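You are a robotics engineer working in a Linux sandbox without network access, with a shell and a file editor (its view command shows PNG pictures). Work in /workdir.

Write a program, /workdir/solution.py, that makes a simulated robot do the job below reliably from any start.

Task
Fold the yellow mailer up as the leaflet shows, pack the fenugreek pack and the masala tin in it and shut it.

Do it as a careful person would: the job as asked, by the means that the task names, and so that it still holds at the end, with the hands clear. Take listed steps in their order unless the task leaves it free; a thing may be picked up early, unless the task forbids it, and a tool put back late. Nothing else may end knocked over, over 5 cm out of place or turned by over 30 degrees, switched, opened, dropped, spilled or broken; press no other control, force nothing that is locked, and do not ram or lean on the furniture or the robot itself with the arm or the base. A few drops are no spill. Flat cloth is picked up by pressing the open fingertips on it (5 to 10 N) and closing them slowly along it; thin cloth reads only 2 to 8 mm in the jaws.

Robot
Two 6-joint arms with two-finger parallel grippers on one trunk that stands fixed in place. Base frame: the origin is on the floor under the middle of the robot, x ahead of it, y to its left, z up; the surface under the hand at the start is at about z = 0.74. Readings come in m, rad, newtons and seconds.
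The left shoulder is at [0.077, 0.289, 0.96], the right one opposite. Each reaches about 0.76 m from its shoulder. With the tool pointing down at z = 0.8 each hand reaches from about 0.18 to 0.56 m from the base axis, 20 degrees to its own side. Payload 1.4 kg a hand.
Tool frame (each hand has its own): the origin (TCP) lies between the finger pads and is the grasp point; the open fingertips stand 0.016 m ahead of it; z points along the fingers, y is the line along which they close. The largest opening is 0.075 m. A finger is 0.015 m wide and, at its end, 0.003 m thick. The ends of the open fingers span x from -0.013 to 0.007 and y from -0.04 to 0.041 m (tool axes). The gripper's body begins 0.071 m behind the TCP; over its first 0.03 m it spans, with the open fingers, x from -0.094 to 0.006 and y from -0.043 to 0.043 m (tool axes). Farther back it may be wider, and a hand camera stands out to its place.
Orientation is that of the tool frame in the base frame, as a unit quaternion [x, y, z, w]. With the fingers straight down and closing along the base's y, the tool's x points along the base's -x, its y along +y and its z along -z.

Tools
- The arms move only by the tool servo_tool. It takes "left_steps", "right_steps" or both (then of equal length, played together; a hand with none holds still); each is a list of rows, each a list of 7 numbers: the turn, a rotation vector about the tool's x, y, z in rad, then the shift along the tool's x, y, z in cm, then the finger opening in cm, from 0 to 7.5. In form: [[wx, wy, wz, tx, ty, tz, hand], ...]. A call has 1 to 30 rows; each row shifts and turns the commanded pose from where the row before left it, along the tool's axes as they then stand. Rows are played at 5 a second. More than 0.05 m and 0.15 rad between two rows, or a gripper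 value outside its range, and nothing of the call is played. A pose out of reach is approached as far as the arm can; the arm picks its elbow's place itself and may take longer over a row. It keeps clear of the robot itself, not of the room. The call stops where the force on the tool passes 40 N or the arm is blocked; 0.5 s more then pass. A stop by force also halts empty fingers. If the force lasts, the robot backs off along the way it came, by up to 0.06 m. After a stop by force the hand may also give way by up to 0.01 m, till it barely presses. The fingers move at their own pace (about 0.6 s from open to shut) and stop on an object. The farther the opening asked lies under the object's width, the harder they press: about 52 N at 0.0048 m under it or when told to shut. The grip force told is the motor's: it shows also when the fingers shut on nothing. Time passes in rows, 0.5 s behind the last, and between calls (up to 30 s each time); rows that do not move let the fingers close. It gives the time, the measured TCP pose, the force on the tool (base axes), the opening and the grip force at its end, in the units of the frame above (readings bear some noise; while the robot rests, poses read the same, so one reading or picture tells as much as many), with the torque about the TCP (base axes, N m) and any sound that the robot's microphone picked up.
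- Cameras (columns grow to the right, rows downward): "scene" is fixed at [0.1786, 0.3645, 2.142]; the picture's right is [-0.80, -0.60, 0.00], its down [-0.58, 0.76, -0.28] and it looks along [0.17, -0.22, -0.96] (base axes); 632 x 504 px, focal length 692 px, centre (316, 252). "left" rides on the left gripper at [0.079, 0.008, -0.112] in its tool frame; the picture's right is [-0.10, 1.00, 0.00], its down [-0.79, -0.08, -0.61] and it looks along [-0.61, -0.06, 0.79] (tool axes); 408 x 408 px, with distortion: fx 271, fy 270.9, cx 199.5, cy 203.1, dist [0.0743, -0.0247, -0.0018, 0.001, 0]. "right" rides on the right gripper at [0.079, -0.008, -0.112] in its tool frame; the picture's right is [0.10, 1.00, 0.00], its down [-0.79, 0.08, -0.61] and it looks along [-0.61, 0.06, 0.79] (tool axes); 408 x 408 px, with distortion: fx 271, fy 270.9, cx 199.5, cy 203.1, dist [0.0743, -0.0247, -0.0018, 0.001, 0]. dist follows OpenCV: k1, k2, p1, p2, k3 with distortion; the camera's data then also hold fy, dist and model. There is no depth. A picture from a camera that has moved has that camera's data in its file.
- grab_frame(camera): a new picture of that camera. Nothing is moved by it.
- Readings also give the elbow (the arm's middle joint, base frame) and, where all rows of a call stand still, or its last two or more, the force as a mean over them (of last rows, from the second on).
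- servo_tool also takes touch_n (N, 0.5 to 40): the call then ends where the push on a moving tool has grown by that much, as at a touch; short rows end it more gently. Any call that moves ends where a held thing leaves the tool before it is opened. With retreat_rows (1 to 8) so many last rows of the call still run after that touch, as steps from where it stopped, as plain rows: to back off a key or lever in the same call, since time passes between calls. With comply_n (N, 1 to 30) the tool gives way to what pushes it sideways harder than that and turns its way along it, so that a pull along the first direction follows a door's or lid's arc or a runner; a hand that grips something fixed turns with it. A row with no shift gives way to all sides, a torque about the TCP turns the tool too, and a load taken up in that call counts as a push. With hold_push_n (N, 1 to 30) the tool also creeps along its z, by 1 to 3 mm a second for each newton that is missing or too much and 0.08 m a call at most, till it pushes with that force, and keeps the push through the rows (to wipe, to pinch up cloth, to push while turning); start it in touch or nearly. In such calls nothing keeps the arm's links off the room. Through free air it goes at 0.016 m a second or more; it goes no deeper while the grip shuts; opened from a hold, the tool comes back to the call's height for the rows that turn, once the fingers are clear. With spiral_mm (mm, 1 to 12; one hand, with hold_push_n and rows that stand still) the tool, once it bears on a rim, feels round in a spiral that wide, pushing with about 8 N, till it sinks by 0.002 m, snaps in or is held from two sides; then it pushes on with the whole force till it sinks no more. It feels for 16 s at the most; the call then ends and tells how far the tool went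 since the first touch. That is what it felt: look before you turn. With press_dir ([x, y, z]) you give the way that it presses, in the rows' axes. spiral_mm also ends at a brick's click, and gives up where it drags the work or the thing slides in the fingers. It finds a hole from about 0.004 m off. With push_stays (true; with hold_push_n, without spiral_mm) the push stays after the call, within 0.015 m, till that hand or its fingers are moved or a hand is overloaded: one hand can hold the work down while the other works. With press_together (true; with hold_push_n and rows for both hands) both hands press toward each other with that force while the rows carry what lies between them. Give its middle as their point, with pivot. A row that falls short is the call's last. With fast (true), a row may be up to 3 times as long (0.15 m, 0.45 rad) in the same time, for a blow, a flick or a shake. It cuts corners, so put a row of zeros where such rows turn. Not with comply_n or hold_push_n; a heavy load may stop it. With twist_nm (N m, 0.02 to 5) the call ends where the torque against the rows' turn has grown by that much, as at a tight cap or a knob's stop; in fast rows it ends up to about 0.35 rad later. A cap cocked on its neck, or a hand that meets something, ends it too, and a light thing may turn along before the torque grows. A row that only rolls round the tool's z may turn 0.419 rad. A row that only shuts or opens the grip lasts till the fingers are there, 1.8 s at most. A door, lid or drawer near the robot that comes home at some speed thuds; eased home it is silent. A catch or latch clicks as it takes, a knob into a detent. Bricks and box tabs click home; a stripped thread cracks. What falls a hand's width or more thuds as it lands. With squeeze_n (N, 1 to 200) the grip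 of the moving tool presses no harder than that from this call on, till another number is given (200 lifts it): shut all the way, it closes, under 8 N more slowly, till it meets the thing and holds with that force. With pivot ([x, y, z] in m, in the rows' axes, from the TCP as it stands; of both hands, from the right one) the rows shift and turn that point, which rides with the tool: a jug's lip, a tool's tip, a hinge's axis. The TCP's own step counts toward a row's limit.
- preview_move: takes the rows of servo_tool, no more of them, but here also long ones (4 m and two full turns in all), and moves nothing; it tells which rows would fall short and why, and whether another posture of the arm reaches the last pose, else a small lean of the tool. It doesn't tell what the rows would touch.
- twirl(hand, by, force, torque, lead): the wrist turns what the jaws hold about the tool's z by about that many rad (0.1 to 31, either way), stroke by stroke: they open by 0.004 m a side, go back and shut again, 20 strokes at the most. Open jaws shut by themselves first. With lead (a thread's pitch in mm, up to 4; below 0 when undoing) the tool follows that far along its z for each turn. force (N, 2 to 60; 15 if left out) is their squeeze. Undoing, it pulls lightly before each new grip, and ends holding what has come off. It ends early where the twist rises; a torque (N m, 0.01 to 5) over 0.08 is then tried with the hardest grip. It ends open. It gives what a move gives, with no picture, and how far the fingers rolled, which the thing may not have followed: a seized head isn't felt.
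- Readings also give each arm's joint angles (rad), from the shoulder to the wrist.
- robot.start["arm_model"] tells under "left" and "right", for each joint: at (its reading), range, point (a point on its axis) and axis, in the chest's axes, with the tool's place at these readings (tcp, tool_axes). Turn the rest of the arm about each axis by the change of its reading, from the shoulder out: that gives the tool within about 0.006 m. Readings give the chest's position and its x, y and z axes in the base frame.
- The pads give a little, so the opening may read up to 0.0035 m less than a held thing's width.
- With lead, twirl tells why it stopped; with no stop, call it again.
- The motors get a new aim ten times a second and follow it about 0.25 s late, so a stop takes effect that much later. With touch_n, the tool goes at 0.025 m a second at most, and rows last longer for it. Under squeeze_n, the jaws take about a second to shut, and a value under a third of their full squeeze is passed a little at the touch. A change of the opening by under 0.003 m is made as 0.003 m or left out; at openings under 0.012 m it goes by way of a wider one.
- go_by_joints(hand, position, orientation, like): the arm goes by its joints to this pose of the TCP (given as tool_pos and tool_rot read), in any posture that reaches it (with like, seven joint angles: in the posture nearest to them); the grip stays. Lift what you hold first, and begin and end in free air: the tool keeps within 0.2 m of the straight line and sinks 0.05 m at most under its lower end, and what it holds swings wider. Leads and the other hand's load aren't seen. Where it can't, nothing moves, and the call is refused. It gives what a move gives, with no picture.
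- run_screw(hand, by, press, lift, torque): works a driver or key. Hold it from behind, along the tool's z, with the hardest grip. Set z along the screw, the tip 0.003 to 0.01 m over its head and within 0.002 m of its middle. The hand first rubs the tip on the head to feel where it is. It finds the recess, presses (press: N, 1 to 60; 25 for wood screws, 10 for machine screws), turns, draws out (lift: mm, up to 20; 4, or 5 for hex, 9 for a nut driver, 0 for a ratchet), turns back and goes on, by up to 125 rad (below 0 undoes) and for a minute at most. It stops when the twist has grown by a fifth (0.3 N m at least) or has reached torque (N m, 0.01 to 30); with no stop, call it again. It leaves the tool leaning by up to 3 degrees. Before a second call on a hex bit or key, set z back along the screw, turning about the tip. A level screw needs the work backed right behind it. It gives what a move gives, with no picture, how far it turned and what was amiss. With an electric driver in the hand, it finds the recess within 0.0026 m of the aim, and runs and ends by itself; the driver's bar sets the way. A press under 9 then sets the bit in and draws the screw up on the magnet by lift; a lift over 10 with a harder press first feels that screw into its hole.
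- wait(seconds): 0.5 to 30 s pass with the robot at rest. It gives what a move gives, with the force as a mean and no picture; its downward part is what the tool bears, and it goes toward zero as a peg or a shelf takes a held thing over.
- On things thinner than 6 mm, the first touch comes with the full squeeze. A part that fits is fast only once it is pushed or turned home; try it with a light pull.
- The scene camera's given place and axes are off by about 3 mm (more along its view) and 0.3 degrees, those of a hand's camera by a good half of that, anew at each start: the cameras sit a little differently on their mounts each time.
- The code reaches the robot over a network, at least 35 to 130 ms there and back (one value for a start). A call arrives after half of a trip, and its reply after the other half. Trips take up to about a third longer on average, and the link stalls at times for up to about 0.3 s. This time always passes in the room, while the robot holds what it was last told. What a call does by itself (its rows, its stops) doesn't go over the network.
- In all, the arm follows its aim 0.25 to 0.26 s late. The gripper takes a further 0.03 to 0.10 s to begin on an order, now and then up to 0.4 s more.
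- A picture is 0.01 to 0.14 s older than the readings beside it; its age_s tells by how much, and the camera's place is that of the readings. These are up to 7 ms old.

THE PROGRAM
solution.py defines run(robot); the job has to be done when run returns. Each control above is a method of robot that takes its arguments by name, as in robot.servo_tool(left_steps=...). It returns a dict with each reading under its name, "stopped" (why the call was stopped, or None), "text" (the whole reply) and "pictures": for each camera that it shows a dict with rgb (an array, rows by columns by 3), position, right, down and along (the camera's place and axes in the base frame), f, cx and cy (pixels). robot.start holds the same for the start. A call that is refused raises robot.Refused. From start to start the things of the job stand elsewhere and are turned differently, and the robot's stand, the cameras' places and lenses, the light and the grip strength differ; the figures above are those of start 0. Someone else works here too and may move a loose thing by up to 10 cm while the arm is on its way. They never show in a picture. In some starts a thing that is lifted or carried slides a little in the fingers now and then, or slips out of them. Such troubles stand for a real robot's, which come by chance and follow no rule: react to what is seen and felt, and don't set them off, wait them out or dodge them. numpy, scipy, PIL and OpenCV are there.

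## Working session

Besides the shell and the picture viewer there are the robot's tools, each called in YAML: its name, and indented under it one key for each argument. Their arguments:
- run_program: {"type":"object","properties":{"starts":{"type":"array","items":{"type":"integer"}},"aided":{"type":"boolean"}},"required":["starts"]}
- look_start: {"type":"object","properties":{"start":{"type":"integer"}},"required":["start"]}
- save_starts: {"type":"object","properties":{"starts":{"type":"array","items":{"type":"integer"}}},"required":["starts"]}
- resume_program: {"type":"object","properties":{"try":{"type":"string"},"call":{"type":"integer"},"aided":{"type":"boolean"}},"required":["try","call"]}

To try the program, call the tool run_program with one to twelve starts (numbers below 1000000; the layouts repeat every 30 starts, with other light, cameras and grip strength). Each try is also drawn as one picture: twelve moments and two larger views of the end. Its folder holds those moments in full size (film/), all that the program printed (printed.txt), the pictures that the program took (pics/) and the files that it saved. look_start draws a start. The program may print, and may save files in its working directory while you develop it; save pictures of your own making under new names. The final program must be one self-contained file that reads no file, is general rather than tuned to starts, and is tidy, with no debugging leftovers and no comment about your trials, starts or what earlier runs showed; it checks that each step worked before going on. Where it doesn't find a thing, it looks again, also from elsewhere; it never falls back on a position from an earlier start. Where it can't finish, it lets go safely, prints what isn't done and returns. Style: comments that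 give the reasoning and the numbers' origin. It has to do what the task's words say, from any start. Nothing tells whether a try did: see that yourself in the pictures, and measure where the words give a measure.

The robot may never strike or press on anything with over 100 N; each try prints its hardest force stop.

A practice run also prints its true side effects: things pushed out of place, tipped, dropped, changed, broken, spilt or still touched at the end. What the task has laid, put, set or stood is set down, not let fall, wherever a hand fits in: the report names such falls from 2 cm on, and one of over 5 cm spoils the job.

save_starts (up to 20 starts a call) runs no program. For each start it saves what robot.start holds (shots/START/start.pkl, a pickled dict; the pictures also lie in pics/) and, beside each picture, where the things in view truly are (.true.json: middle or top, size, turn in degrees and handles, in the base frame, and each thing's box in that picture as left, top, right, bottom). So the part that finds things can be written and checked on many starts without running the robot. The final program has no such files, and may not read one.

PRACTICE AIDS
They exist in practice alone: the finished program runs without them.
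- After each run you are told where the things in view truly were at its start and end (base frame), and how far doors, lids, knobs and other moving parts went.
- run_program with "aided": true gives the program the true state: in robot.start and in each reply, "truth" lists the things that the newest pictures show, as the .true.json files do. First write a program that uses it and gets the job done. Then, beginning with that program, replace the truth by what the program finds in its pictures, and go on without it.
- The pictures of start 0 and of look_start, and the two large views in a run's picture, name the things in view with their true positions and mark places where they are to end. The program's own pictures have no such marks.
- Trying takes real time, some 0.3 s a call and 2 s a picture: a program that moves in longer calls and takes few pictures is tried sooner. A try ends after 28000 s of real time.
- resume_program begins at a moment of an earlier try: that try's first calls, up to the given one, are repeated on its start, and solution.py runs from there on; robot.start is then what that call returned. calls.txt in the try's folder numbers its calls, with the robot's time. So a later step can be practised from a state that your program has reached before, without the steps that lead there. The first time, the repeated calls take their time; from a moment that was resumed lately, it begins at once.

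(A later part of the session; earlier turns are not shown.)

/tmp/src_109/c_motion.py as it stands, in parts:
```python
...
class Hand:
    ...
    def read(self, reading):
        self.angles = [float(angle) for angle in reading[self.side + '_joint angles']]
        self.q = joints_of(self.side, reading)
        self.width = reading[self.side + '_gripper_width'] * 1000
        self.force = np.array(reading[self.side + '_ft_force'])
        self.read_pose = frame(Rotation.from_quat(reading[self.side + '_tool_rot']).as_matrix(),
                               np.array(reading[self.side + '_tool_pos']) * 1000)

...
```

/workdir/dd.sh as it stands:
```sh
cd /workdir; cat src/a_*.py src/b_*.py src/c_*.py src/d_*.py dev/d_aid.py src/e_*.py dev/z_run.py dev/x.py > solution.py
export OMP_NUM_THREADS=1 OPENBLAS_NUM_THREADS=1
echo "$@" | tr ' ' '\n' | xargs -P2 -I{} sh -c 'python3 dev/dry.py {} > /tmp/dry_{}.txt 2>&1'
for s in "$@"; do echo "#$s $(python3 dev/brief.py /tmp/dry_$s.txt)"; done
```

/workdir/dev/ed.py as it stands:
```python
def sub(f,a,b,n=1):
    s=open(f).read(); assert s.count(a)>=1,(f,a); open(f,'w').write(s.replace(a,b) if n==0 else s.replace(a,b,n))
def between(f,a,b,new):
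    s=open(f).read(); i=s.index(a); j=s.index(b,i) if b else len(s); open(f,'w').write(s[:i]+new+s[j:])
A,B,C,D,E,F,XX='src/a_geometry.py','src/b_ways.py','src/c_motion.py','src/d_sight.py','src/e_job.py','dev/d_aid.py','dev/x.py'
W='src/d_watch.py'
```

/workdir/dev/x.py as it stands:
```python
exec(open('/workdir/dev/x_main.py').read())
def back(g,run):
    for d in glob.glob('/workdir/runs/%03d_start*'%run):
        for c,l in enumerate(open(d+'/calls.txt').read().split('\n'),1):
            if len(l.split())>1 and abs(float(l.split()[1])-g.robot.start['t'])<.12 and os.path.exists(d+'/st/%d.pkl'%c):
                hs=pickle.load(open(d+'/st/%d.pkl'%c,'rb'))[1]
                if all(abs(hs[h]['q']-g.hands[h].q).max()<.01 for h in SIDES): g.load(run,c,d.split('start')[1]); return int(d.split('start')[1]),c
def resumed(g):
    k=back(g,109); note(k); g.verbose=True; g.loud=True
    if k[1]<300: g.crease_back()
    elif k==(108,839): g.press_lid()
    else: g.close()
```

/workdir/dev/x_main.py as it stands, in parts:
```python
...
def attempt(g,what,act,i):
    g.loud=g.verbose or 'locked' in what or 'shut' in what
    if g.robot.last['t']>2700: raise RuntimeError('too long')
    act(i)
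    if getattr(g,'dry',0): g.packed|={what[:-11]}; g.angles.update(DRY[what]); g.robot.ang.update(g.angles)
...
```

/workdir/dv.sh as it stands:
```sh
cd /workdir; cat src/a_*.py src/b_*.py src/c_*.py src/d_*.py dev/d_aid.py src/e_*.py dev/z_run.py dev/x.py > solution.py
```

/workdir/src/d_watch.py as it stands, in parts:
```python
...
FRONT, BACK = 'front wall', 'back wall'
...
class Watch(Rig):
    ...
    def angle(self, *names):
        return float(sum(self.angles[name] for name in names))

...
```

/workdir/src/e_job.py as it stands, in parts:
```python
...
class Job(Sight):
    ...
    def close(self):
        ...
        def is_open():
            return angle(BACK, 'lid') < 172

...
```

```bash
cd /workdir; python3 - <<'E'
exec(open('dev/ed.py').read())
sub(E,"angle(BACK, 'lid') < 172","angle(BACK, 'lid') < 177")
E
sed -i "s/>2700: raise/>2400: raise/" dev/x_main.py; cp -r src /tmp/src_113; timeout 400 sh dd.sh 13 25; sh dv.sh
```

```text
#13 BWL(l1.9)(l1.9) engaged -0.5 53.8; levered 42 53.8; FWL L85(r0.8) FWL1 T42(l1.9) FWL2 R136 >320,240,-92(l1.5) FWU R140 >360,240,-92(r1.4) LL L136 >380,200,-135(r0.7) BWU(r0.9) LFEI >360,160,-125(l1.6) LBEI >320,160,-105(l0.2) RFEI >400,240,-85(r1.6) RBEI(r-0.3) RWL >400,320,-95(r1.9) LWL >400,200,-85(l1.8) RWL(r0.0) nudge('flap',(68, 252)) [68 134 179 h-60 l63,-10]; LWL(l0.8) nudge('left wing',(-134, 195)) [-134 53 134 h0 l-0,-10]; FPP >360,120,-115(r1.2) holds 54.0; MTP(r1.7) holds 54.0; RWF >380,160,-135(r0.9) LWF >360,160,-105(l1.2) FB >420,200,-115(r0.9) LS >400,320,-135(l1.5) DONE; dry ok 1226 s sim, 153 s cpu;
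#25 BWL(l1.9)(r1.8) engaged -0.5 53.8; levered 62 53.8; FWL L85(r0.3) FWL1 T42(l1.9) FWL2 R124(l1.9) FWU R140 >380,120,-115(r1.9) LL L136(r0.5) BWU(r1.0) LFEI(l1.6) LBEI >360,120,-105(l0.3) RFEI >380,160,-75(r1.8) RBEI >340,120,-75(r0.2) RWL >400,160,-95(r1.9) LWL(l1.7) RWL >440,120,-85(r0.2) nudge('flap',(68, 252)) [68 134 179 h-74 l72,-10]; LWL(l1.2) nudge('left wing',(-134, 210)) [-134 54 149 h0 l-0,-10]; FPP >360,120,-115(r1.2) holds 54.0; MTP(r1.7) holds 54.0; RWF >380,160,-135(r0.9) LWF >380,200,-95(l1.2) FB(r0.9) LS >420,160,-55(l1.5) DONE; dry ok 1183 s sim, 143 s cpu;
```

run_program:
  starts: [115,116,119,133,138,122,129,131,139,134,137,117]
  aided: true

```text
start 115: the program ran to its end; ended at 1372 s after 732 calls; force stops 0; side effects: none; picture: runs/113_start115/film.png
truly, at the start (base frame, m): yellow mailer middle [0.353, 0.094, 0.741], turned -93.0 degrees; fenugreek pack middle [0.315, -0.278, 0.758], turned 42.0 degrees; yellow mailer inside top [0.357, 0.094, 0.743], turned -93.0 degrees; masala tin middle [0.378, -0.348, 0.758], turned 42.0 degrees; yellow mailer front wall middle [0.261, 0.099, 0.741], turned to 0.0 degrees (shut 90.0, open 0.0); bamboo board middle [0.347, -0.313, 0.744], turned 42.0 degrees; yellow mailer back wall middle [0.446, 0.089, 0.741], turned to -0.0 degrees (shut 90.0, open 0.0); yellow mailer right inner wall middle [0.342, -0.11, 0.741], turned to 0.0 degrees (shut 90.0, open 0.0); yellow mailer right front ear middle [0.255, -0.028, 0.741], turned to -0.0 degrees (shut 90.0, open 0.0); yellow mailer right outer wall middle [0.346, -0.041, 0.741], turned to 0.0 degrees (shut 90.0, open 0.0); yellow mailer left front ear middle [0.269, 0.227, 0.741], turned to -0.0 degrees (shut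 90.0, open 0.0); yellow mailer left outer wall middle [0.361, 0.229, 0.741], turned to 0.0 degrees (shut 90.0, open 0.0); yellow mailer right wall top middle [0.344, -0.075, 0.741], turned to 0.0 degrees (shut 90.0, open 0.0); yellow mailer right back ear middle [0.438, -0.038, 0.741], turned to 0.0 degrees (shut 90.0, open 0.0); yellow mailer left wall top middle [0.363, 0.264, 0.741], turned to 0.0 degrees (shut 90.0, open 0.0); yellow mailer left back ear middle [0.452, 0.216, 0.741], turned to 0.0 degrees (shut 90.0, open 0.0)
truly, at the end (base frame, m): yellow mailer middle [0.437, 0.2, 0.741], turned -125.0 degrees; yellow mailer right wall top middle [0.38, 0.117, 0.805], turned to 88.4 degrees (shut 90.0, open 0.0); yellow mailer front wall middle [0.387, 0.235, 0.773], turned to 89.3 degrees (shut 90.0, open 0.0); yellow mailer tuck flap middle [0.389, 0.233, 0.772], turned to 88.4 degrees (shut 90.0, open 0.0); yellow mailer right outer wall middle [0.379, 0.115, 0.773], turned to 89.6 degrees (shut 90.0, open 0.0); yellow mailer right lid wing middle [0.385, 0.124, 0.779], turned to 89.7 degrees (shut 90.0, open 0.0); yellow mailer right inner wall middle [0.383, 0.121, 0.774], turned to 90.9 degrees (shut 90.0, open 0.0); yellow mailer left wall top middle [0.494, 0.282, 0.805], turned to 89.2 degrees (shut 90.0, open 0.0); yellow mailer left lid wing middle [0.49, 0.275, 0.779], turned to 89.8 degrees (shut 90.0, open 0.0); yellow mailer left inner wall middle [0.492, 0.279, 0.774], turned to 90.2 degrees (shut 90.0, open 0.0); yellow mailer lid middle [0.438, 0.2, 0.802], turned to 91.2 degrees (shut 90.0, open 0.0); yellow mailer left outer wall middle [0.496, 0.285, 0.773], turned to 89.6 degrees (shut 90.0, open 0.0); yellow mailer back wall middle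 [0.488, 0.165, 0.773], turned to 91.0 degrees (shut 90.0, open 0.0); bamboo board middle [0.347, -0.313, 0.744], turned 42.0 degrees; mailer leaflet middle [0.796, 0.108, 0.873], turned -103.0 degrees; blue napkin middle [0.592, 0.668, 0.765], its own corners [[0.55, 0.676, 0.741], [0.588, 0.778, 0.741], [0.542, 0.687, 0.789], [0.657, 0.544, 0.743]], 21% lying open
truly, parts that move: yellow mailer front wall turns from 90 (shut) to 0 (open) degrees: 0 at the start, 0 to 139.4 on the way, 89.3 at the end; yellow mailer back wall turns from 90 (shut) to 0 (open) degrees: -0 at the start, -0 to 146.5 on the way, 91 at the end; yellow mailer right inner wall turns from 90 (shut) to 0 (open) degrees: 0 at the start, 0 to 109.6 on the way, 90.9 at the end; yellow mailer right front ear turns from 90 (shut) to 0 (open) degrees: -0 at the start, -6.7 to 137.9 on the way, 89.5 at the end; yellow mailer right outer wall turns from 90 (shut) to 0 (open) degrees: 0 at the start, -1 to 90.4 on the way, 89.6 at the end; yellow mailer left front ear turns from 90 (shut) to 0 (open) degrees: -0 at the start, -6.7 to 147.4 on the way, 89.5 at the end; yellow mailer left outer wall turns from 90 (shut) to 0 (open) degrees: 0 at the start, 0 to 90.4 on the way, 89.6 at the end; yellow mailer right wall top turns from 90 (shut) to 0 (open) degrees: 0 at the start, 0 to 98 on the way, 88.4 at the end

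start 116: the program ran to its end; ended at 1493 s after 776 calls; force stops 0; side effects: none; picture: runs/113_start116/film.png
truly, at the start (base frame, m): yellow mailer middle [0.337, 0.192, 0.741], turned -93.0 degrees; fenugreek pack middle [0.465, -0.285, 0.758], turned 165.0 degrees; yellow mailer inside top [0.341, 0.191, 0.743], turned -93.0 degrees; masala tin middle [0.49, -0.194, 0.758], turned 165.0 degrees; yellow mailer back wall middle [0.43, 0.186, 0.741], turned to -0.0 degrees (shut 90.0, open 0.0); yellow mailer left outer wall middle [0.345, 0.326, 0.741], turned to 0.0 degrees (shut 90.0, open 0.0); yellow mailer left back ear middle [0.436, 0.313, 0.741], turned to 0.0 degrees (shut 90.0, open 0.0); yellow mailer front wall middle [0.245, 0.197, 0.741], turned to 0.0 degrees (shut 90.0, open 0.0); yellow mailer left wall top middle [0.347, 0.361, 0.741], turned to 0.0 degrees (shut 90.0, open 0.0); yellow mailer lid middle [0.521, 0.181, 0.741], turned to -0.0 degrees (shut 90.0, open 0.0); yellow mailer left front ear middle [0.253, 0.324, 0.741], turned to -0.0 degrees (shut 90.0, open 0.0); yellow mailer right outer wall middle [0.329, 0.057, 0.741], turned to 0.0 degrees (shut 90.0, open 0.0); yellow mailer right back ear middle [0.421, 0.059, 0.741], turned to 0.0 degrees (shut 90.0, open 0.0); yellow mailer left lid wing middle [0.529, 0.296, 0.741], turned to 0.0 degrees (shut 90.0, open 0.0); yellow mailer left inner wall middle [0.35, 0.396, 0.741], turned to 0.0 degrees (shut 90.0, open 0.0); yellow mailer right front ear middle [0.238, 0.07, 0.741], turned to -0.0 degrees (shut 90.0, open 0.0)
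truly, at the end (base frame, m): yellow mailer middle [0.426, 0.31, 0.741], turned -138.0 degrees; yellow mailer front wall middle [0.384, 0.356, 0.773], turned to 89.2 degrees (shut 90.0, open 0.0); yellow mailer tuck flap middle [0.386, 0.354, 0.772], turned to 88.6 degrees (shut 90.0, open 0.0); yellow mailer lid middle [0.426, 0.31, 0.802], turned to 91.0 degrees (shut 90.0, open 0.0); yellow mailer right wall top middle [0.352, 0.242, 0.805], turned to 87.7 degrees (shut 90.0, open 0.0); yellow mailer left wall top middle [0.5, 0.378, 0.805], turned to 86.8 degrees (shut 90.0, open 0.0); yellow mailer right lid wing middle [0.358, 0.248, 0.779], turned to 91.0 degrees (shut 90.0, open 0.0); yellow mailer right outer wall middle [0.35, 0.24, 0.773], turned to 89.6 degrees (shut 90.0, open 0.0); yellow mailer right inner wall middle [0.355, 0.245, 0.774], turned to 91.6 degrees (shut 90.0, open 0.0); yellow mailer back wall middle [0.467, 0.265, 0.773], turned to 91.2 degrees (shut 90.0, open 0.0); yellow mailer left inner wall middle [0.497, 0.375, 0.774], turned to 92.6 degrees (shut 90.0, open 0.0); yellow mailer left outer wall middle [0.502, 0.38, 0.773], turned to 89.6 degrees (shut 90.0, open 0.0); bamboo board middle [0.478, -0.24, 0.744], turned 164.0 degrees; mailer leaflet middle [0.766, 0.104, 0.873], turned -95.0 degrees; blue napkin middle [0.541, 0.718, 0.765], its own corners [[0.5, 0.726, 0.741], [0.538, 0.828, 0.741], [0.492, 0.737, 0.789], [0.607, 0.594, 0.743]], 21% lying open
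truly, parts that move: yellow mailer back wall turns from 90 (shut) to 0 (open) degrees: -0 at the start, -0 to 145.5 on the way, 91.2 at the end; yellow mailer left outer wall turns from 90 (shut) to 0 (open) degrees: 0 at the start, -0.5 to 90.4 on the way, 89.6 at the end; yellow mailer left back ear turns from 90 (shut) to 0 (open) degrees: 0 at the start, -21.5 to 135.8 on the way, 89.5 at the end; yellow mailer front wall turns from 90 (shut) to 0 (open) degrees: 0 at the start, 0 to 139.4 on the way, 89.2 at the end; yellow mailer left wall top turns from 90 (shut) to 0 (open) degrees: 0 at the start, -0.3 to 98 on the way, 86.8 at the end; yellow mailer lid turns from 90 (shut) to 0 (open) degrees: -0 at the start, -3.4 to 91 on the way, 91 at the end; yellow mailer left front ear turns from 90 (shut) to 0 (open) degrees: -0 at the start, -6.7 to 149.6 on the way, 89.5 at the end; yellow mailer right outer wall turns from 90 (shut) to 0 (open) degrees: 0 at the start, 0 to 90.4 on the way, 89.6 at the end

start 119: the program ran to its end; ended at 1567 s after 850 calls; force stops 0; side effects: none; picture: runs/113_start119/film.png
truly, at the start (base frame, m): yellow mailer middle [0.303, 0.163, 0.741], turned -88.0 degrees; fenugreek pack middle [0.407, -0.186, 0.758], turned -14.0 degrees; yellow mailer inside top [0.307, 0.163, 0.743], turned -88.0 degrees; masala tin middle [0.384, -0.277, 0.758], turned -14.0 degrees; yellow mailer right inner wall middle [0.31, -0.041, 0.741], turned to 0.0 degrees (shut 90.0, open 0.0); yellow mailer back wall middle [0.396, 0.167, 0.741], turned to -0.0 degrees (shut 90.0, open 0.0); yellow mailer right outer wall middle [0.308, 0.028, 0.741], turned to 0.0 degrees (shut 90.0, open 0.0); yellow mailer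 front wall middle [0.21, 0.16, 0.741], turned to 0.0 degrees (shut 90.0, open 0.0); yellow mailer right wall top middle [0.309, -0.007, 0.741], turned to 0.0 degrees (shut 90.0, open 0.0); yellow mailer right back ear middle [0.399, 0.039, 0.741], turned to 0.0 degrees (shut 90.0, open 0.0); yellow mailer right front ear middle [0.216, 0.032, 0.741], turned to -0.0 degrees (shut 90.0, open 0.0); bamboo board middle [0.395, -0.231, 0.744], turned -14.0 degrees; yellow mailer left outer wall middle [0.298, 0.298, 0.741], turned to 0.0 degrees (shut 90.0, open 0.0); yellow mailer left back ear middle [0.39, 0.294, 0.741], turned to 0.0 degrees (shut 90.0, open 0.0); yellow mailer lid middle [0.487, 0.17, 0.741], turned to -0.0 degrees (shut 90.0, open 0.0); yellow mailer left front ear middle [0.207, 0.287, 0.741], turned to -0.0 degrees (shut 90.0, open 0.0)
truly, at the end (base frame, m): yellow mailer right wall top middle [0.487, 0.038, 0.805], turned to 84.3 degrees (shut 90.0, open 0.0); yellow mailer right front ear middle [0.459, 0.018, 0.772], turned to 89.5 degrees (shut 90.0, open 0.0); yellow mailer right lid wing middle [0.482, 0.045, 0.779], turned to 90.7 degrees (shut 90.0, open 0.0); yellow mailer right outer wall middle [0.489, 0.036, 0.773], turned to 89.6 degrees (shut 90.0, open 0.0); yellow mailer right inner wall middle [0.485, 0.041, 0.774], turned to 95.0 degrees (shut 90.0, open 0.0); yellow mailer left wall top middle [0.371, 0.202, 0.805], turned to 83.3 degrees (shut 90.0, open 0.0); yellow mailer lid middle [0.429, 0.12, 0.802], turned to 91.0 degrees (shut 90.0, open 0.0); yellow mailer front wall middle [0.378, 0.084, 0.773], turned to 89.2 degrees (shut 90.0, open 0.0); yellow mailer tuck flap middle [0.381, 0.086, 0.772], turned to 88.6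 degrees (shut 90.0, open 0.0); yellow mailer left lid wing middle [0.375, 0.195, 0.779], turned to 89.1 degrees (shut 90.0, open 0.0); yellow mailer left outer wall middle [0.369, 0.204, 0.773], turned to 89.6 degrees (shut 90.0, open 0.0); yellow mailer left inner wall middle [0.373, 0.198, 0.774], turned to 96.0 degrees (shut 90.0, open 0.0); yellow mailer back wall middle [0.478, 0.155, 0.773], turned to 91.2 degrees (shut 90.0, open 0.0); bamboo board middle [0.395, -0.231, 0.744], turned -14.0 degrees; mailer leaflet middle [0.738, 0.187, 0.873], turned -94.0 degrees
truly, parts that move: yellow mailer right inner wall turns from 90 (shut) to 0 (open) degrees: 0 at the start, 0 to 110 on the way, 95 at the end; yellow mailer back wall turns from 90 (shut) to 0 (open) degrees: -0 at the start, -0 to 145.6 on the way, 91.2 at the end; yellow mailer right outer wall turns from 90 (shut) to 0 (open) degrees: 0 at the start, -1.7 to 90.4 on the way, 89.6 at the end; yellow mailer front wall turns from 90 (shut) to 0 (open) degrees: 0 at the start, 0 to 135.5 on the way, 89.2 at the end; yellow mailer right wall top turns from 90 (shut) to 0 (open) degrees: 0 at the start, -0.4 to 98.9 on the way, 84.3 at the end; yellow mailer right back ear turns from 90 (shut) to 0 (open) degrees: 0 at the start, -22 to 144.7 on the way, 89.5 at the end; yellow mailer right front ear turns from 90 (shut) to 0 (open) degrees: -0 at the start, -1.6 to 143.2 on the way, 89.5 at the end; yellow mailer left outer wall turns from 90 (shut) to 0 (open) degrees: 0 at the start, 0 to 90.4 on the way, 89.6 at the end

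start 133: the program ran to its end; ended at 1554 s after 827 calls; force stops 0; side effects: none; picture: runs/113_start133/film.png
truly, at the start (base frame, m): yellow mailer middle [0.293, 0.254, 0.741], turned -91.0 degrees; fenugreek pack middle [0.415, -0.17, 0.758], turned 179.0 degrees; yellow mailer inside top [0.297, 0.254, 0.743], turned -91.0 degrees; masala tin middle [0.416, -0.076, 0.758], turned 179.0 degrees; yellow mailer back wall middle [0.386, 0.252, 0.741], turned to -0.0 degrees (shut 90.0, open 0.0); yellow mailer right outer wall middle [0.29, 0.119, 0.741], turned to 0.0 degrees (shut 90.0, open 0.0); yellow t-shirt middle [0.533, -0.39, 0.772], its own corners (two of the hem, then the upper outer ends) [[0.454, -0.395, 0.741], [0.526, -0.387, 0.741], [0.582, -0.489, 0.741], [0.478, -0.313, 0.741]], the middle of its top edge [0.617, -0.414, 0.745], 21% lying open; yellow mailer right back ear middle [0.382, 0.124, 0.741], turned to 0.0 degrees (shut 90.0, open 0.0); yellow mailer front wall middle [0.2, 0.255, 0.741], turned to 0.0 degrees (shut 90.0, open 0.0); yellow mailer right wall top middle [0.29, 0.084, 0.741], turned to 0.0 degrees (shut 90.0, open 0.0); yellow mailer lid middle [0.477, 0.25, 0.741], turned to -0.0 degrees (shut 90.0, open 0.0); yellow mailer left outer wall middle [0.296, 0.389, 0.741], turned to 0.0 degrees (shut 90.0, open 0.0); yellow mailer left back ear middle [0.387, 0.379, 0.741], turned to 0.0 degrees (shut 90.0, open 0.0); yellow mailer right front ear middle [0.199, 0.128, 0.741], turned to -0.0 degrees (shut 90.0, open 0.0); yellow mailer right lid wing middle [0.476, 0.135, 0.741], turned to 0.0 degrees (shut 90.0, open 0.0); yellow mailer right inner wall middle [0.289, 0.049, 0.741], turned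 to 0.0 degrees (shut 90.0, open 0.0)
truly, at the end (base frame, m): yellow mailer middle [0.426, 0.323, 0.741], turned -135.0 degrees; yellow mailer front wall middle [0.382, 0.367, 0.773], turned to 89.2 degrees (shut 90.0, open 0.0); yellow mailer tuck flap middle [0.384, 0.365, 0.772], turned to 88.6 degrees (shut 90.0, open 0.0); yellow mailer lid middle [0.426, 0.323, 0.802], turned to 91.0 degrees (shut 90.0, open 0.0); yellow mailer right wall top middle [0.354, 0.253, 0.805], turned to 85.5 degrees (shut 90.0, open 0.0); bamboo board middle [0.415, -0.123, 0.744], turned 179.0 degrees; yellow mailer left wall top middle [0.497, 0.394, 0.805], turned to 86.6 degrees (shut 90.0, open 0.0); yellow mailer right lid wing middle [0.362, 0.26, 0.779], turned to 94.4 degrees (shut 90.0, open 0.0); yellow mailer right inner wall middle [0.357, 0.255, 0.774], turned to 93.8 degrees (shut 90.0, open 0.0); yellow mailer left lid wing middle [0.492, 0.388, 0.779], turned to 89.1 degrees (shut 90.0, open 0.0); yellow mailer right outer wall middle [0.352, 0.25, 0.773], turned to 89.6 degrees (shut 90.0, open 0.0); yellow mailer left inner wall middle [0.494, 0.391, 0.774], turned to 92.7 degrees (shut 90.0, open 0.0); yellow mailer left outer wall middle [0.499, 0.396, 0.773], turned to 89.6 degrees (shut 90.0, open 0.0); yellow mailer back wall middle [0.469, 0.28, 0.773], turned to 91.2 degrees (shut 90.0, open 0.0); mailer leaflet middle [0.763, 0.277, 0.873], turned -84.0 degrees
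truly, parts that move: yellow mailer back wall turns from 90 (shut) to 0 (open) degrees: -0 at the start, -4.1 to 144.1 on the way, 91.2 at the end; yellow mailer right outer wall turns from 90 (shut) to 0 (open) degrees: 0 at the start, 0 to 90.4 on the way, 89.6 at the end; yellow mailer right back ear turns from 90 (shut) to 0 (open) degrees: 0 at the start, -18.1 to 142 on the way, 89.5 at the end; yellow mailer front wall turns from 90 (shut) to 0 (open) degrees: 0 at the start, 0 to 139.4 on the way, 89.2 at the end; yellow mailer right wall top turns from 90 (shut) to 0 (open) degrees: 0 at the start, 0 to 97.9 on the way, 85.5 at the end; yellow mailer lid turns from 90 (shut) to 0 (open) degrees: -0 at the start, -6.6 to 91 on the way, 91 at the end; yellow mailer left outer wall turns from 90 (shut) to 0 (open) degrees: 0 at the start, -0.1 to 90.4 on the way, 89.6 at the end; yellow mailer left back ear turns from 90 (shut) to 0 (open) degrees: 0 at the start, -18.1 to 138.8 on the way, 89.5 at the end

start 138: the program ran to its end; ended at 1523 s after 794 calls; force stops 0; side effects: none; picture: runs/113_start138/film.png
truly, at the start (base frame, m): yellow mailer middle [0.435, 0.179, 0.741], turned -81.0 degrees; fenugreek pack middle [0.36, -0.187, 0.758], turned 117.0 degrees; yellow mailer inside top [0.439, 0.18, 0.743], turned -81.0 degrees; masala tin middle [0.444, -0.144, 0.758], turned 117.0 degrees; yellow mailer front wall middle [0.344, 0.164, 0.741], turned to 0.0 degrees (shut 90.0, open 0.0); yellow mailer left front ear middle [0.324, 0.29, 0.741], turned to -0.0 degrees (shut 90.0, open 0.0); yellow mailer left outer wall middle [0.413, 0.312, 0.741], turned to 0.0 degrees (shut 90.0, open 0.0); yellow mailer left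 wall top middle [0.407, 0.347, 0.741], turned to 0.0 degrees (shut 90.0, open 0.0); yellow mailer left inner wall middle [0.402, 0.381, 0.741], turned to 0.0 degrees (shut 90.0, open 0.0); yellow mailer right front ear middle [0.365, 0.038, 0.741], turned to -0.0 degrees (shut 90.0, open 0.0); yellow mailer back wall middle [0.527, 0.194, 0.741], turned to -0.0 degrees (shut 90.0, open 0.0); yellow mailer left back ear middle [0.505, 0.32, 0.741], turned to 0.0 degrees (shut 90.0, open 0.0); yellow mailer right outer wall middle [0.457, 0.046, 0.741], turned to 0.0 degrees (shut 90.0, open 0.0); yellow t-shirt middle [0.633, -0.44, 0.772], its own corners (two of the hem, then the upper outer ends) [[0.554, -0.445, 0.741], [0.626, -0.437, 0.741], [0.682, -0.539, 0.741], [0.578, -0.363, 0.741]], the middle of its top edge [0.717, -0.463, 0.745], 21% lying open; yellow mailer right wall top middle [0.463, 0.011, 0.741], turned to 0.0 degrees (shut 90.0, open 0.0); yellow mailer right back ear middle [0.546, 0.068, 0.741], turned to 0.0 degrees (shut 90.0, open 0.0)
truly, at the end (base frame, m): yellow mailer left wall top middle [0.356, 0.244, 0.805], turned to 88.5 degrees (shut 90.0, open 0.0); yellow mailer right wall top middle [0.471, 0.08, 0.805], turned to 89.1 degrees (shut 90.0, open 0.0); bamboo board middle [0.402, -0.166, 0.744], turned 117.0 degrees; yellow mailer right outer wall middle [0.473, 0.077, 0.773], turned to 89.6 degrees (shut 90.0, open 0.0); yellow mailer right lid wing middle [0.466, 0.086, 0.779], turned to 89.1 degrees (shut 90.0, open 0.0); yellow mailer right inner wall middle [0.468, 0.083, 0.774], turned to 90.2 degrees (shut 90.0, open 0.0); yellow mailer left lid wing middle [0.36, 0.238, 0.779], turned to 89.1 degrees (shut 90.0,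 open 0.0); yellow mailer left outer wall middle [0.354, 0.247, 0.773], turned to 89.6 degrees (shut 90.0, open 0.0); yellow mailer left inner wall middle [0.358, 0.241, 0.774], turned to 90.8 degrees (shut 90.0, open 0.0); yellow mailer lid middle [0.413, 0.162, 0.802], turned to 91.0 degrees (shut 90.0, open 0.0); yellow mailer front wall middle [0.362, 0.127, 0.773], turned to 89.2 degrees (shut 90.0, open 0.0); yellow mailer tuck flap middle [0.365, 0.128, 0.772], turned to 88.6 degrees (shut 90.0, open 0.0); yellow mailer back wall middle [0.463, 0.197, 0.773], turned to 91.2 degrees (shut 90.0, open 0.0); yellow t-shirt middle [0.633, -0.44, 0.772], its own corners (two of the hem, then the upper outer ends) [[0.554, -0.445, 0.741], [0.626, -0.437, 0.741], [0.682, -0.539, 0.741], [0.578, -0.363, 0.741]], the middle of its top edge [0.717, -0.463, 0.745], 21% lying open
truly, parts that move: yellow mailer front wall turns from 90 (shut) to 0 (open) degrees: 0 at the start, 0 to 139.3 on the way, 89.2 at the end; yellow mailer left front ear turns from 90 (shut) to 0 (open) degrees: -0 at the start, -6.7 to 148.3 on the way, 89.5 at the end; yellow mailer left outer wall turns from 90 (shut) to 0 (open) degrees: 0 at the start, -0.1 to 90.4 on the way, 89.6 at the end; yellow mailer left wall top turns from 90 (shut) to 0 (open) degrees: 0 at the start, -0.2 to 97.8 on the way, 88.5 at the end; yellow mailer left inner wall turns from 90 (shut) to 0 (open) degrees: 0 at the start, -0.1 to 109.4 on the way, 90.8 at the end; yellow mailer right front ear turns from 90 (shut) to 0 (open) degrees: -0 at the start, -6.7 to 141.4 on the way, 89.5 at the end; yellow mailer back wall turns from 90 (shut) to 0 (open) degrees: -0 at the start, -0 to 144.8 on the way, 91.2 at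 the end; yellow mailer left back ear turns from 90 (shut) to 0 (open) degrees: 0 at the start, -19.8 to 138.3 on the way, 89.5 at the end

start 122: the program ran to its end; ended at 737 s after 430 calls; force stops 0; side effects: none; picture: runs/113_start122/film.png
truly, at the start (base frame, m): yellow mailer middle [0.307, 0.238, 0.741], turned -115.0 degrees; fenugreek pack middle [0.392, -0.155, 0.758], turned 115.0 degrees; yellow mailer inside top [0.311, 0.236, 0.743], turned -115.0 degrees; masala tin middle [0.477, -0.115, 0.758], turned 115.0 degrees; yellow mailer left outer wall middle [0.364, 0.36, 0.741], turned to 0.0 degrees (shut 90.0, open 0.0); yellow mailer left wall top middle [0.379, 0.392, 0.741], turned to 0.0 degrees (shut 90.0, open 0.0); yellow mailer left back ear middle [0.444, 0.315, 0.741], turned to 0.0 degrees (shut 90.0, open 0.0); yellow mailer left front ear middle [0.278, 0.392, 0.741], turned to -0.0 degrees (shut 90.0, open 0.0); yellow mailer left inner wall middle [0.394, 0.423, 0.741], turned to 0.0 degrees (shut 90.0, open 0.0); yellow mailer back wall middle [0.392, 0.198, 0.741], turned to -0.0 degrees (shut 90.0, open 0.0); yellow t-shirt middle [0.533, -0.39, 0.772], its own corners (two of the hem, then the upper outer ends) [[0.454, -0.395, 0.741], [0.526, -0.387, 0.741], [0.582, -0.489, 0.741], [0.478, -0.313, 0.741]], the middle of its top edge [0.617, -0.414, 0.745], 21% lying open; yellow mailer front wall middle [0.223, 0.277, 0.741], turned to 0.0 degrees (shut 90.0, open 0.0); yellow mailer left lid wing middle [0.524, 0.264, 0.741], turned to 0.0 degrees (shut 90.0, open 0.0); yellow mailer lid middle [0.474, 0.16, 0.741], turned to -0.0 degrees (shut 90.0, open 0.0); yellow mailer right outer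 wall middle [0.25, 0.116, 0.741], turned to 0.0 degrees (shut 90.0, open 0.0); yellow mailer right back ear middle [0.336, 0.084, 0.741], turned to 0.0 degrees (shut 90.0, open 0.0)
truly, at the end (base frame, m): yellow mailer middle [0.315, 0.233, 0.742], turned -117.0 degrees; fenugreek pack middle [0.392, -0.155, 0.758], turned 115.0 degrees; yellow mailer inside top [0.318, 0.231, 0.743], turned -117.0 degrees; masala tin middle [0.477, -0.115, 0.758], turned 115.0 degrees; yellow mailer right lid wing middle [0.418, 0.052, 0.793], turned to 1.3 degrees (shut 90.0, open 0.0); yellow mailer right back ear middle [0.337, 0.079, 0.754], turned to -0.0 degrees (shut 90.0, open 0.0); yellow mailer right inner wall middle [0.223, 0.051, 0.742], turned to -0.1 degrees (shut 90.0, open 0.0); yellow mailer right wall top middle [0.238, 0.081, 0.742], turned to -0.1 degrees (shut 90.0, open 0.0); bamboo board middle [0.434, -0.135, 0.744], turned 115.0 degrees; yellow mailer left front ear middle [0.29, 0.388, 0.742], turned to 1.3 degrees (shut 90.0, open 0.0); yellow mailer right outer wall middle [0.254, 0.113, 0.742], turned to 0.1 degrees (shut 90.0, open 0.0); yellow mailer left outer wall middle [0.376, 0.354, 0.742], turned to 0.0 degrees (shut 90.0, open 0.0); yellow mailer front wall middle [0.232, 0.275, 0.742], turned to 0.0 degrees (shut 90.0, open 0.0); yellow mailer left wall top middle [0.391, 0.385, 0.742], turned to 0.4 degrees (shut 90.0, open 0.0); yellow mailer lid middle [0.47, 0.155, 0.792], turned to -0.0 degrees (shut 90.0, open 0.0); yellow mailer left inner wall middle [0.407, 0.415, 0.742], turned to -0.2 degrees (shut 90.0, open 0.0)
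truly, parts that move: yellow mailer left outer wall turns from 90 (shut) to 0 (open) degrees: 0 at the start, 0 to 2.3 on the way, 0 at the end; yellow mailer left wall top turns from 90 (shut) to 0 (open) degrees: 0 at the start, 0 to 0.5 on the way, 0.4 at the end; yellow mailer left back ear turns from 90 (shut) to 0 (open) degrees: 0 at the start, -4.2 to 0.1 on the way, -0 at the end; yellow mailer left front ear turns from 90 (shut) to 0 (open) degrees: -0 at the start, -0 to 1.9 on the way, 1.3 at the end; yellow mailer left inner wall turns from 90 (shut) to 0 (open) degrees: 0 at the start, -0.2 to 0 on the way, -0.2 at the end; yellow mailer back wall turns from 90 (shut) to 0 (open) degrees: -0 at the start, -0 to 90.4 on the way, 24.4 at the end; yellow mailer front wall turns from 90 (shut) to 0 (open) degrees: 0 at the start, -0.1 to 0 on the way, 0 at the end; yellow mailer left lid wing turns from 90 (shut) to 0 (open) degrees: 0 at the start, 0 to 0.1 on the way, 0.1 at the end

start 129: the program ran to its end; ended at 1513 s after 746 calls; force stops 1, the hardest at 40 N; side effects: none; picture: runs/113_start129/film.png
truly, at the start (base frame, m): yellow mailer middle [0.345, 0.129, 0.741], turned -127.0 degrees; fenugreek pack middle [0.378, -0.214, 0.758], turned 109.0 degrees; yellow mailer inside top [0.348, 0.127, 0.743], turned -127.0 degrees; masala tin middle [0.467, -0.184, 0.758], turned 109.0 degrees; yellow mailer front wall middle [0.271, 0.185, 0.741], turned to 0.0 degrees (shut 90.0, open 0.0); yellow mailer right front ear middle [0.195, 0.082, 0.741], turned to -0.0 degrees (shut 90.0, open 0.0); yellow mailer right outer wall middle [0.264, 0.021, 0.741], turned to 0.0 degrees (shut 90.0, open 0.0); yellow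 mailer back wall middle [0.42, 0.074, 0.741], turned to -0.0 degrees (shut 90.0, open 0.0); yellow mailer left front ear middle [0.348, 0.286, 0.741], turned to -0.0 degrees (shut 90.0, open 0.0); yellow mailer left outer wall middle [0.426, 0.238, 0.741], turned to 0.0 degrees (shut 90.0, open 0.0); yellow mailer right wall top middle [0.244, -0.007, 0.741], turned to 0.0 degrees (shut 90.0, open 0.0); yellow mailer right back ear middle [0.343, -0.028, 0.741], turned to 0.0 degrees (shut 90.0, open 0.0); yellow mailer left wall top middle [0.447, 0.266, 0.741], turned to 0.0 degrees (shut 90.0, open 0.0); yellow mailer left back ear middle [0.495, 0.177, 0.741], turned to 0.0 degrees (shut 90.0, open 0.0); yellow mailer right inner wall middle [0.223, -0.034, 0.741], turned to 0.0 degrees (shut 90.0, open 0.0); yellow mailer left inner wall middle [0.467, 0.293, 0.741], turned to 0.0 degrees (shut 90.0, open 0.0)
truly, at the end (base frame, m): bamboo board middle [0.423, -0.199, 0.744], turned 109.0 degrees; yellow mailer left wall top middle [0.348, 0.219, 0.805], turned to 88.0 degrees (shut 90.0, open 0.0); yellow mailer right wall top middle [0.364, 0.019, 0.805], turned to 80.6 degrees (shut 90.0, open 0.0); yellow mailer right outer wall middle [0.364, 0.016, 0.773], turned to 89.6 degrees (shut 90.0, open 0.0); yellow mailer left lid wing middle [0.349, 0.208, 0.779], turned to 95.6 degrees (shut 90.0, open 0.0); yellow mailer left outer wall middle [0.348, 0.222, 0.773], turned to 89.6 degrees (shut 90.0, open 0.0); yellow mailer right inner wall middle [0.364, 0.023, 0.775], turned to 98.7 degrees (shut 90.0, open 0.0); yellow mailer left inner wall middle [0.349, 0.215, 0.774], turned to 91.3 degrees (shut 90.0, open 0.0); yellow mailer right lid wing middle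 [0.363, 0.029, 0.779], turned to 93.1 degrees (shut 90.0, open 0.0); yellow mailer lid middle [0.356, 0.119, 0.802], turned to 91.0 degrees (shut 90.0, open 0.0); yellow mailer front wall middle [0.294, 0.114, 0.773], turned to 89.2 degrees (shut 90.0, open 0.0); yellow mailer tuck flap middle [0.297, 0.114, 0.772], turned to 88.6 degrees (shut 90.0, open 0.0); yellow mailer back wall middle [0.417, 0.124, 0.773], turned to 91.2 degrees (shut 90.0, open 0.0); mailer leaflet middle [0.754, 0.038, 0.873], turned -79.0 degrees; yellow t-shirt middle [0.533, -0.49, 0.772], its own corners (two of the hem, then the upper outer ends) [[0.454, -0.495, 0.741], [0.526, -0.487, 0.741], [0.582, -0.589, 0.741], [0.478, -0.413, 0.741]], the middle of its top edge [0.617, -0.514, 0.745], 21% lying open
truly, parts that move: yellow mailer front wall turns from 90 (shut) to 0 (open) degrees: 0 at the start, 0 to 139.7 on the way, 89.2 at the end; yellow mailer right front ear turns from 90 (shut) to 0 (open) degrees: -0 at the start, -7.1 to 143.3 on the way, 89.5 at the end; yellow mailer right outer wall turns from 90 (shut) to 0 (open) degrees: 0 at the start, 0 to 90.4 on the way, 89.6 at the end; yellow mailer back wall turns from 90 (shut) to 0 (open) degrees: -0 at the start, -0.1 to 144.5 on the way, 91.2 at the end; yellow mailer left front ear turns from 90 (shut) to 0 (open) degrees: -0 at the start, -7.1 to 141.1 on the way, 89.5 at the end; yellow mailer left outer wall turns from 90 (shut) to 0 (open) degrees: 0 at the start, -0.4 to 90.4 on the way, 89.6 at the end; yellow mailer right wall top turns from 90 (shut) to 0 (open) degrees: 0 at the start, 0 to 98.2 on the way, 80.6 at the end; yellow mailer right back ear turns from 90 (shut) to 0 (open) degrees: 0 at the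 start, -19 to 142.1 on the way, 89.5 at the end

start 131: the program ran to its end; ended at 1491 s after 763 calls; force stops 0; side effects: none; picture: runs/113_start131/film.png
truly, at the start (base frame, m): yellow mailer middle [0.335, 0.116, 0.741], turned -74.0 degrees; fenugreek pack middle [0.569, -0.305, 0.758], turned -50.0 degrees; yellow mailer inside top [0.339, 0.117, 0.743], turned -74.0 degrees; masala tin middle [0.497, -0.365, 0.758], turned -50.0 degrees; yellow mailer front wall middle [0.246, 0.09, 0.741], turned to 0.0 degrees (shut 90.0, open 0.0); yellow mailer right front ear middle [0.282, -0.032, 0.741], turned to -0.0 degrees (shut 90.0, open 0.0); yellow mailer right outer wall middle [0.372, -0.014, 0.741], turned to 0.0 degrees (shut 90.0, open 0.0); yellow mailer right wall top middle [0.382, -0.047, 0.741], turned to 0.0 degrees (shut 90.0, open 0.0); yellow mailer left front ear middle [0.211, 0.213, 0.741], turned to -0.0 degrees (shut 90.0, open 0.0); yellow mailer back wall middle [0.424, 0.142, 0.741], turned to -0.0 degrees (shut 90.0, open 0.0); yellow mailer right inner wall middle [0.391, -0.08, 0.741], turned to 0.0 degrees (shut 90.0, open 0.0); yellow mailer left outer wall middle [0.297, 0.246, 0.741], turned to 0.0 degrees (shut 90.0, open 0.0); yellow mailer right back ear middle [0.458, 0.019, 0.741], turned to 0.0 degrees (shut 90.0, open 0.0); yellow mailer left wall top middle [0.288, 0.279, 0.741], turned to 0.0 degrees (shut 90.0, open 0.0); yellow mailer left back ear middle [0.388, 0.264, 0.741], turned to 0.0 degrees (shut 90.0, open 0.0); yellow mailer left inner wall middle [0.278, 0.312, 0.741], turned to 0.0 degrees (shut 90.0, open 0.0)
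truly, at the end (base frame, m): yellow mailer left wall top middle [0.396, 0.214, 0.804], turned to 93.2 degrees (shut 90.0, open 0.0); yellow mailer left outer wall middle [0.394, 0.217, 0.773], turned to 89.6 degrees (shut 90.0, open 0.0); yellow mailer left lid wing middle [0.4, 0.207, 0.779], turned to 92.3 degrees (shut 90.0, open 0.0); yellow mailer left inner wall middle [0.398, 0.211, 0.773], turned to 86.2 degrees (shut 90.0, open 0.0); yellow mailer right wall top middle [0.492, 0.039, 0.805], turned to 86.3 degrees (shut 90.0, open 0.0); yellow mailer right front ear middle [0.462, 0.022, 0.772], turned to 89.5 degrees (shut 90.0, open 0.0); yellow mailer right lid wing middle [0.488, 0.046, 0.779], turned to 91.5 degrees (shut 90.0, open 0.0); yellow mailer right outer wall middle [0.493, 0.036, 0.773], turned to 89.6 degrees (shut 90.0, open 0.0); yellow mailer right inner wall middle [0.49, 0.042, 0.774], turned to 93.1 degrees (shut 90.0, open 0.0); yellow mailer lid middle [0.444, 0.127, 0.802], turned to 91.1 degrees (shut 90.0, open 0.0); yellow mailer front wall middle [0.389, 0.097, 0.773], turned to 89.2 degrees (shut 90.0, open 0.0); yellow mailer tuck flap middle [0.392, 0.098, 0.772], turned to 88.5 degrees (shut 90.0, open 0.0); yellow mailer back wall middle [0.497, 0.156, 0.773], turned to 91.1 degrees (shut 90.0, open 0.0); blue napkin middle [0.592, 0.618, 0.765], its own corners [[0.55, 0.626, 0.741], [0.588, 0.728, 0.741], [0.542, 0.637, 0.789], [0.657, 0.494, 0.743]], 21% lying open; bamboo board middle [0.533, -0.335, 0.744], turned -50.0 degrees; mailer leaflet middle [0.818, 0.067, 0.873], turned -99.0 degrees
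truly, parts that move: yellow mailer front wall turns from 90 (shut) to 0 (open) degrees: 0 at the start, 0 to 139.4 on the way, 89.2 at the end; yellow mailer right front ear turns from 90 (shut) to 0 (open) degrees: -0 at the start, -6.7 to 141.8 on the way, 89.5 at the end; yellow mailer right outer wall turns from 90 (shut) to 0 (open) degrees: 0 at the start, -0.4 to 90.4 on the way, 89.6 at the end; yellow mailer right wall top turns from 90 (shut) to 0 (open) degrees: 0 at the start, 0 to 98.2 on the way, 86.3 at the end; yellow mailer left front ear turns from 90 (shut) to 0 (open) degrees: -0 at the start, -6.7 to 144 on the way, 89.5 at the end; yellow mailer back wall turns from 90 (shut) to 0 (open) degrees: -0 at the start, -0 to 146.4 on the way, 91.1 at the end; yellow mailer right inner wall turns from 90 (shut) to 0 (open) degrees: 0 at the start, 0 to 110 on the way, 93.1 at the end; yellow mailer left outer wall turns from 90 (shut) to 0 (open) degrees: 0 at the start, 0 to 90.4 on the way, 89.6 at the end

start 139: the program ran to its end; ended at 1486 s after 746 calls; force stops 0; side effects: none; picture: runs/113_start139/film.png
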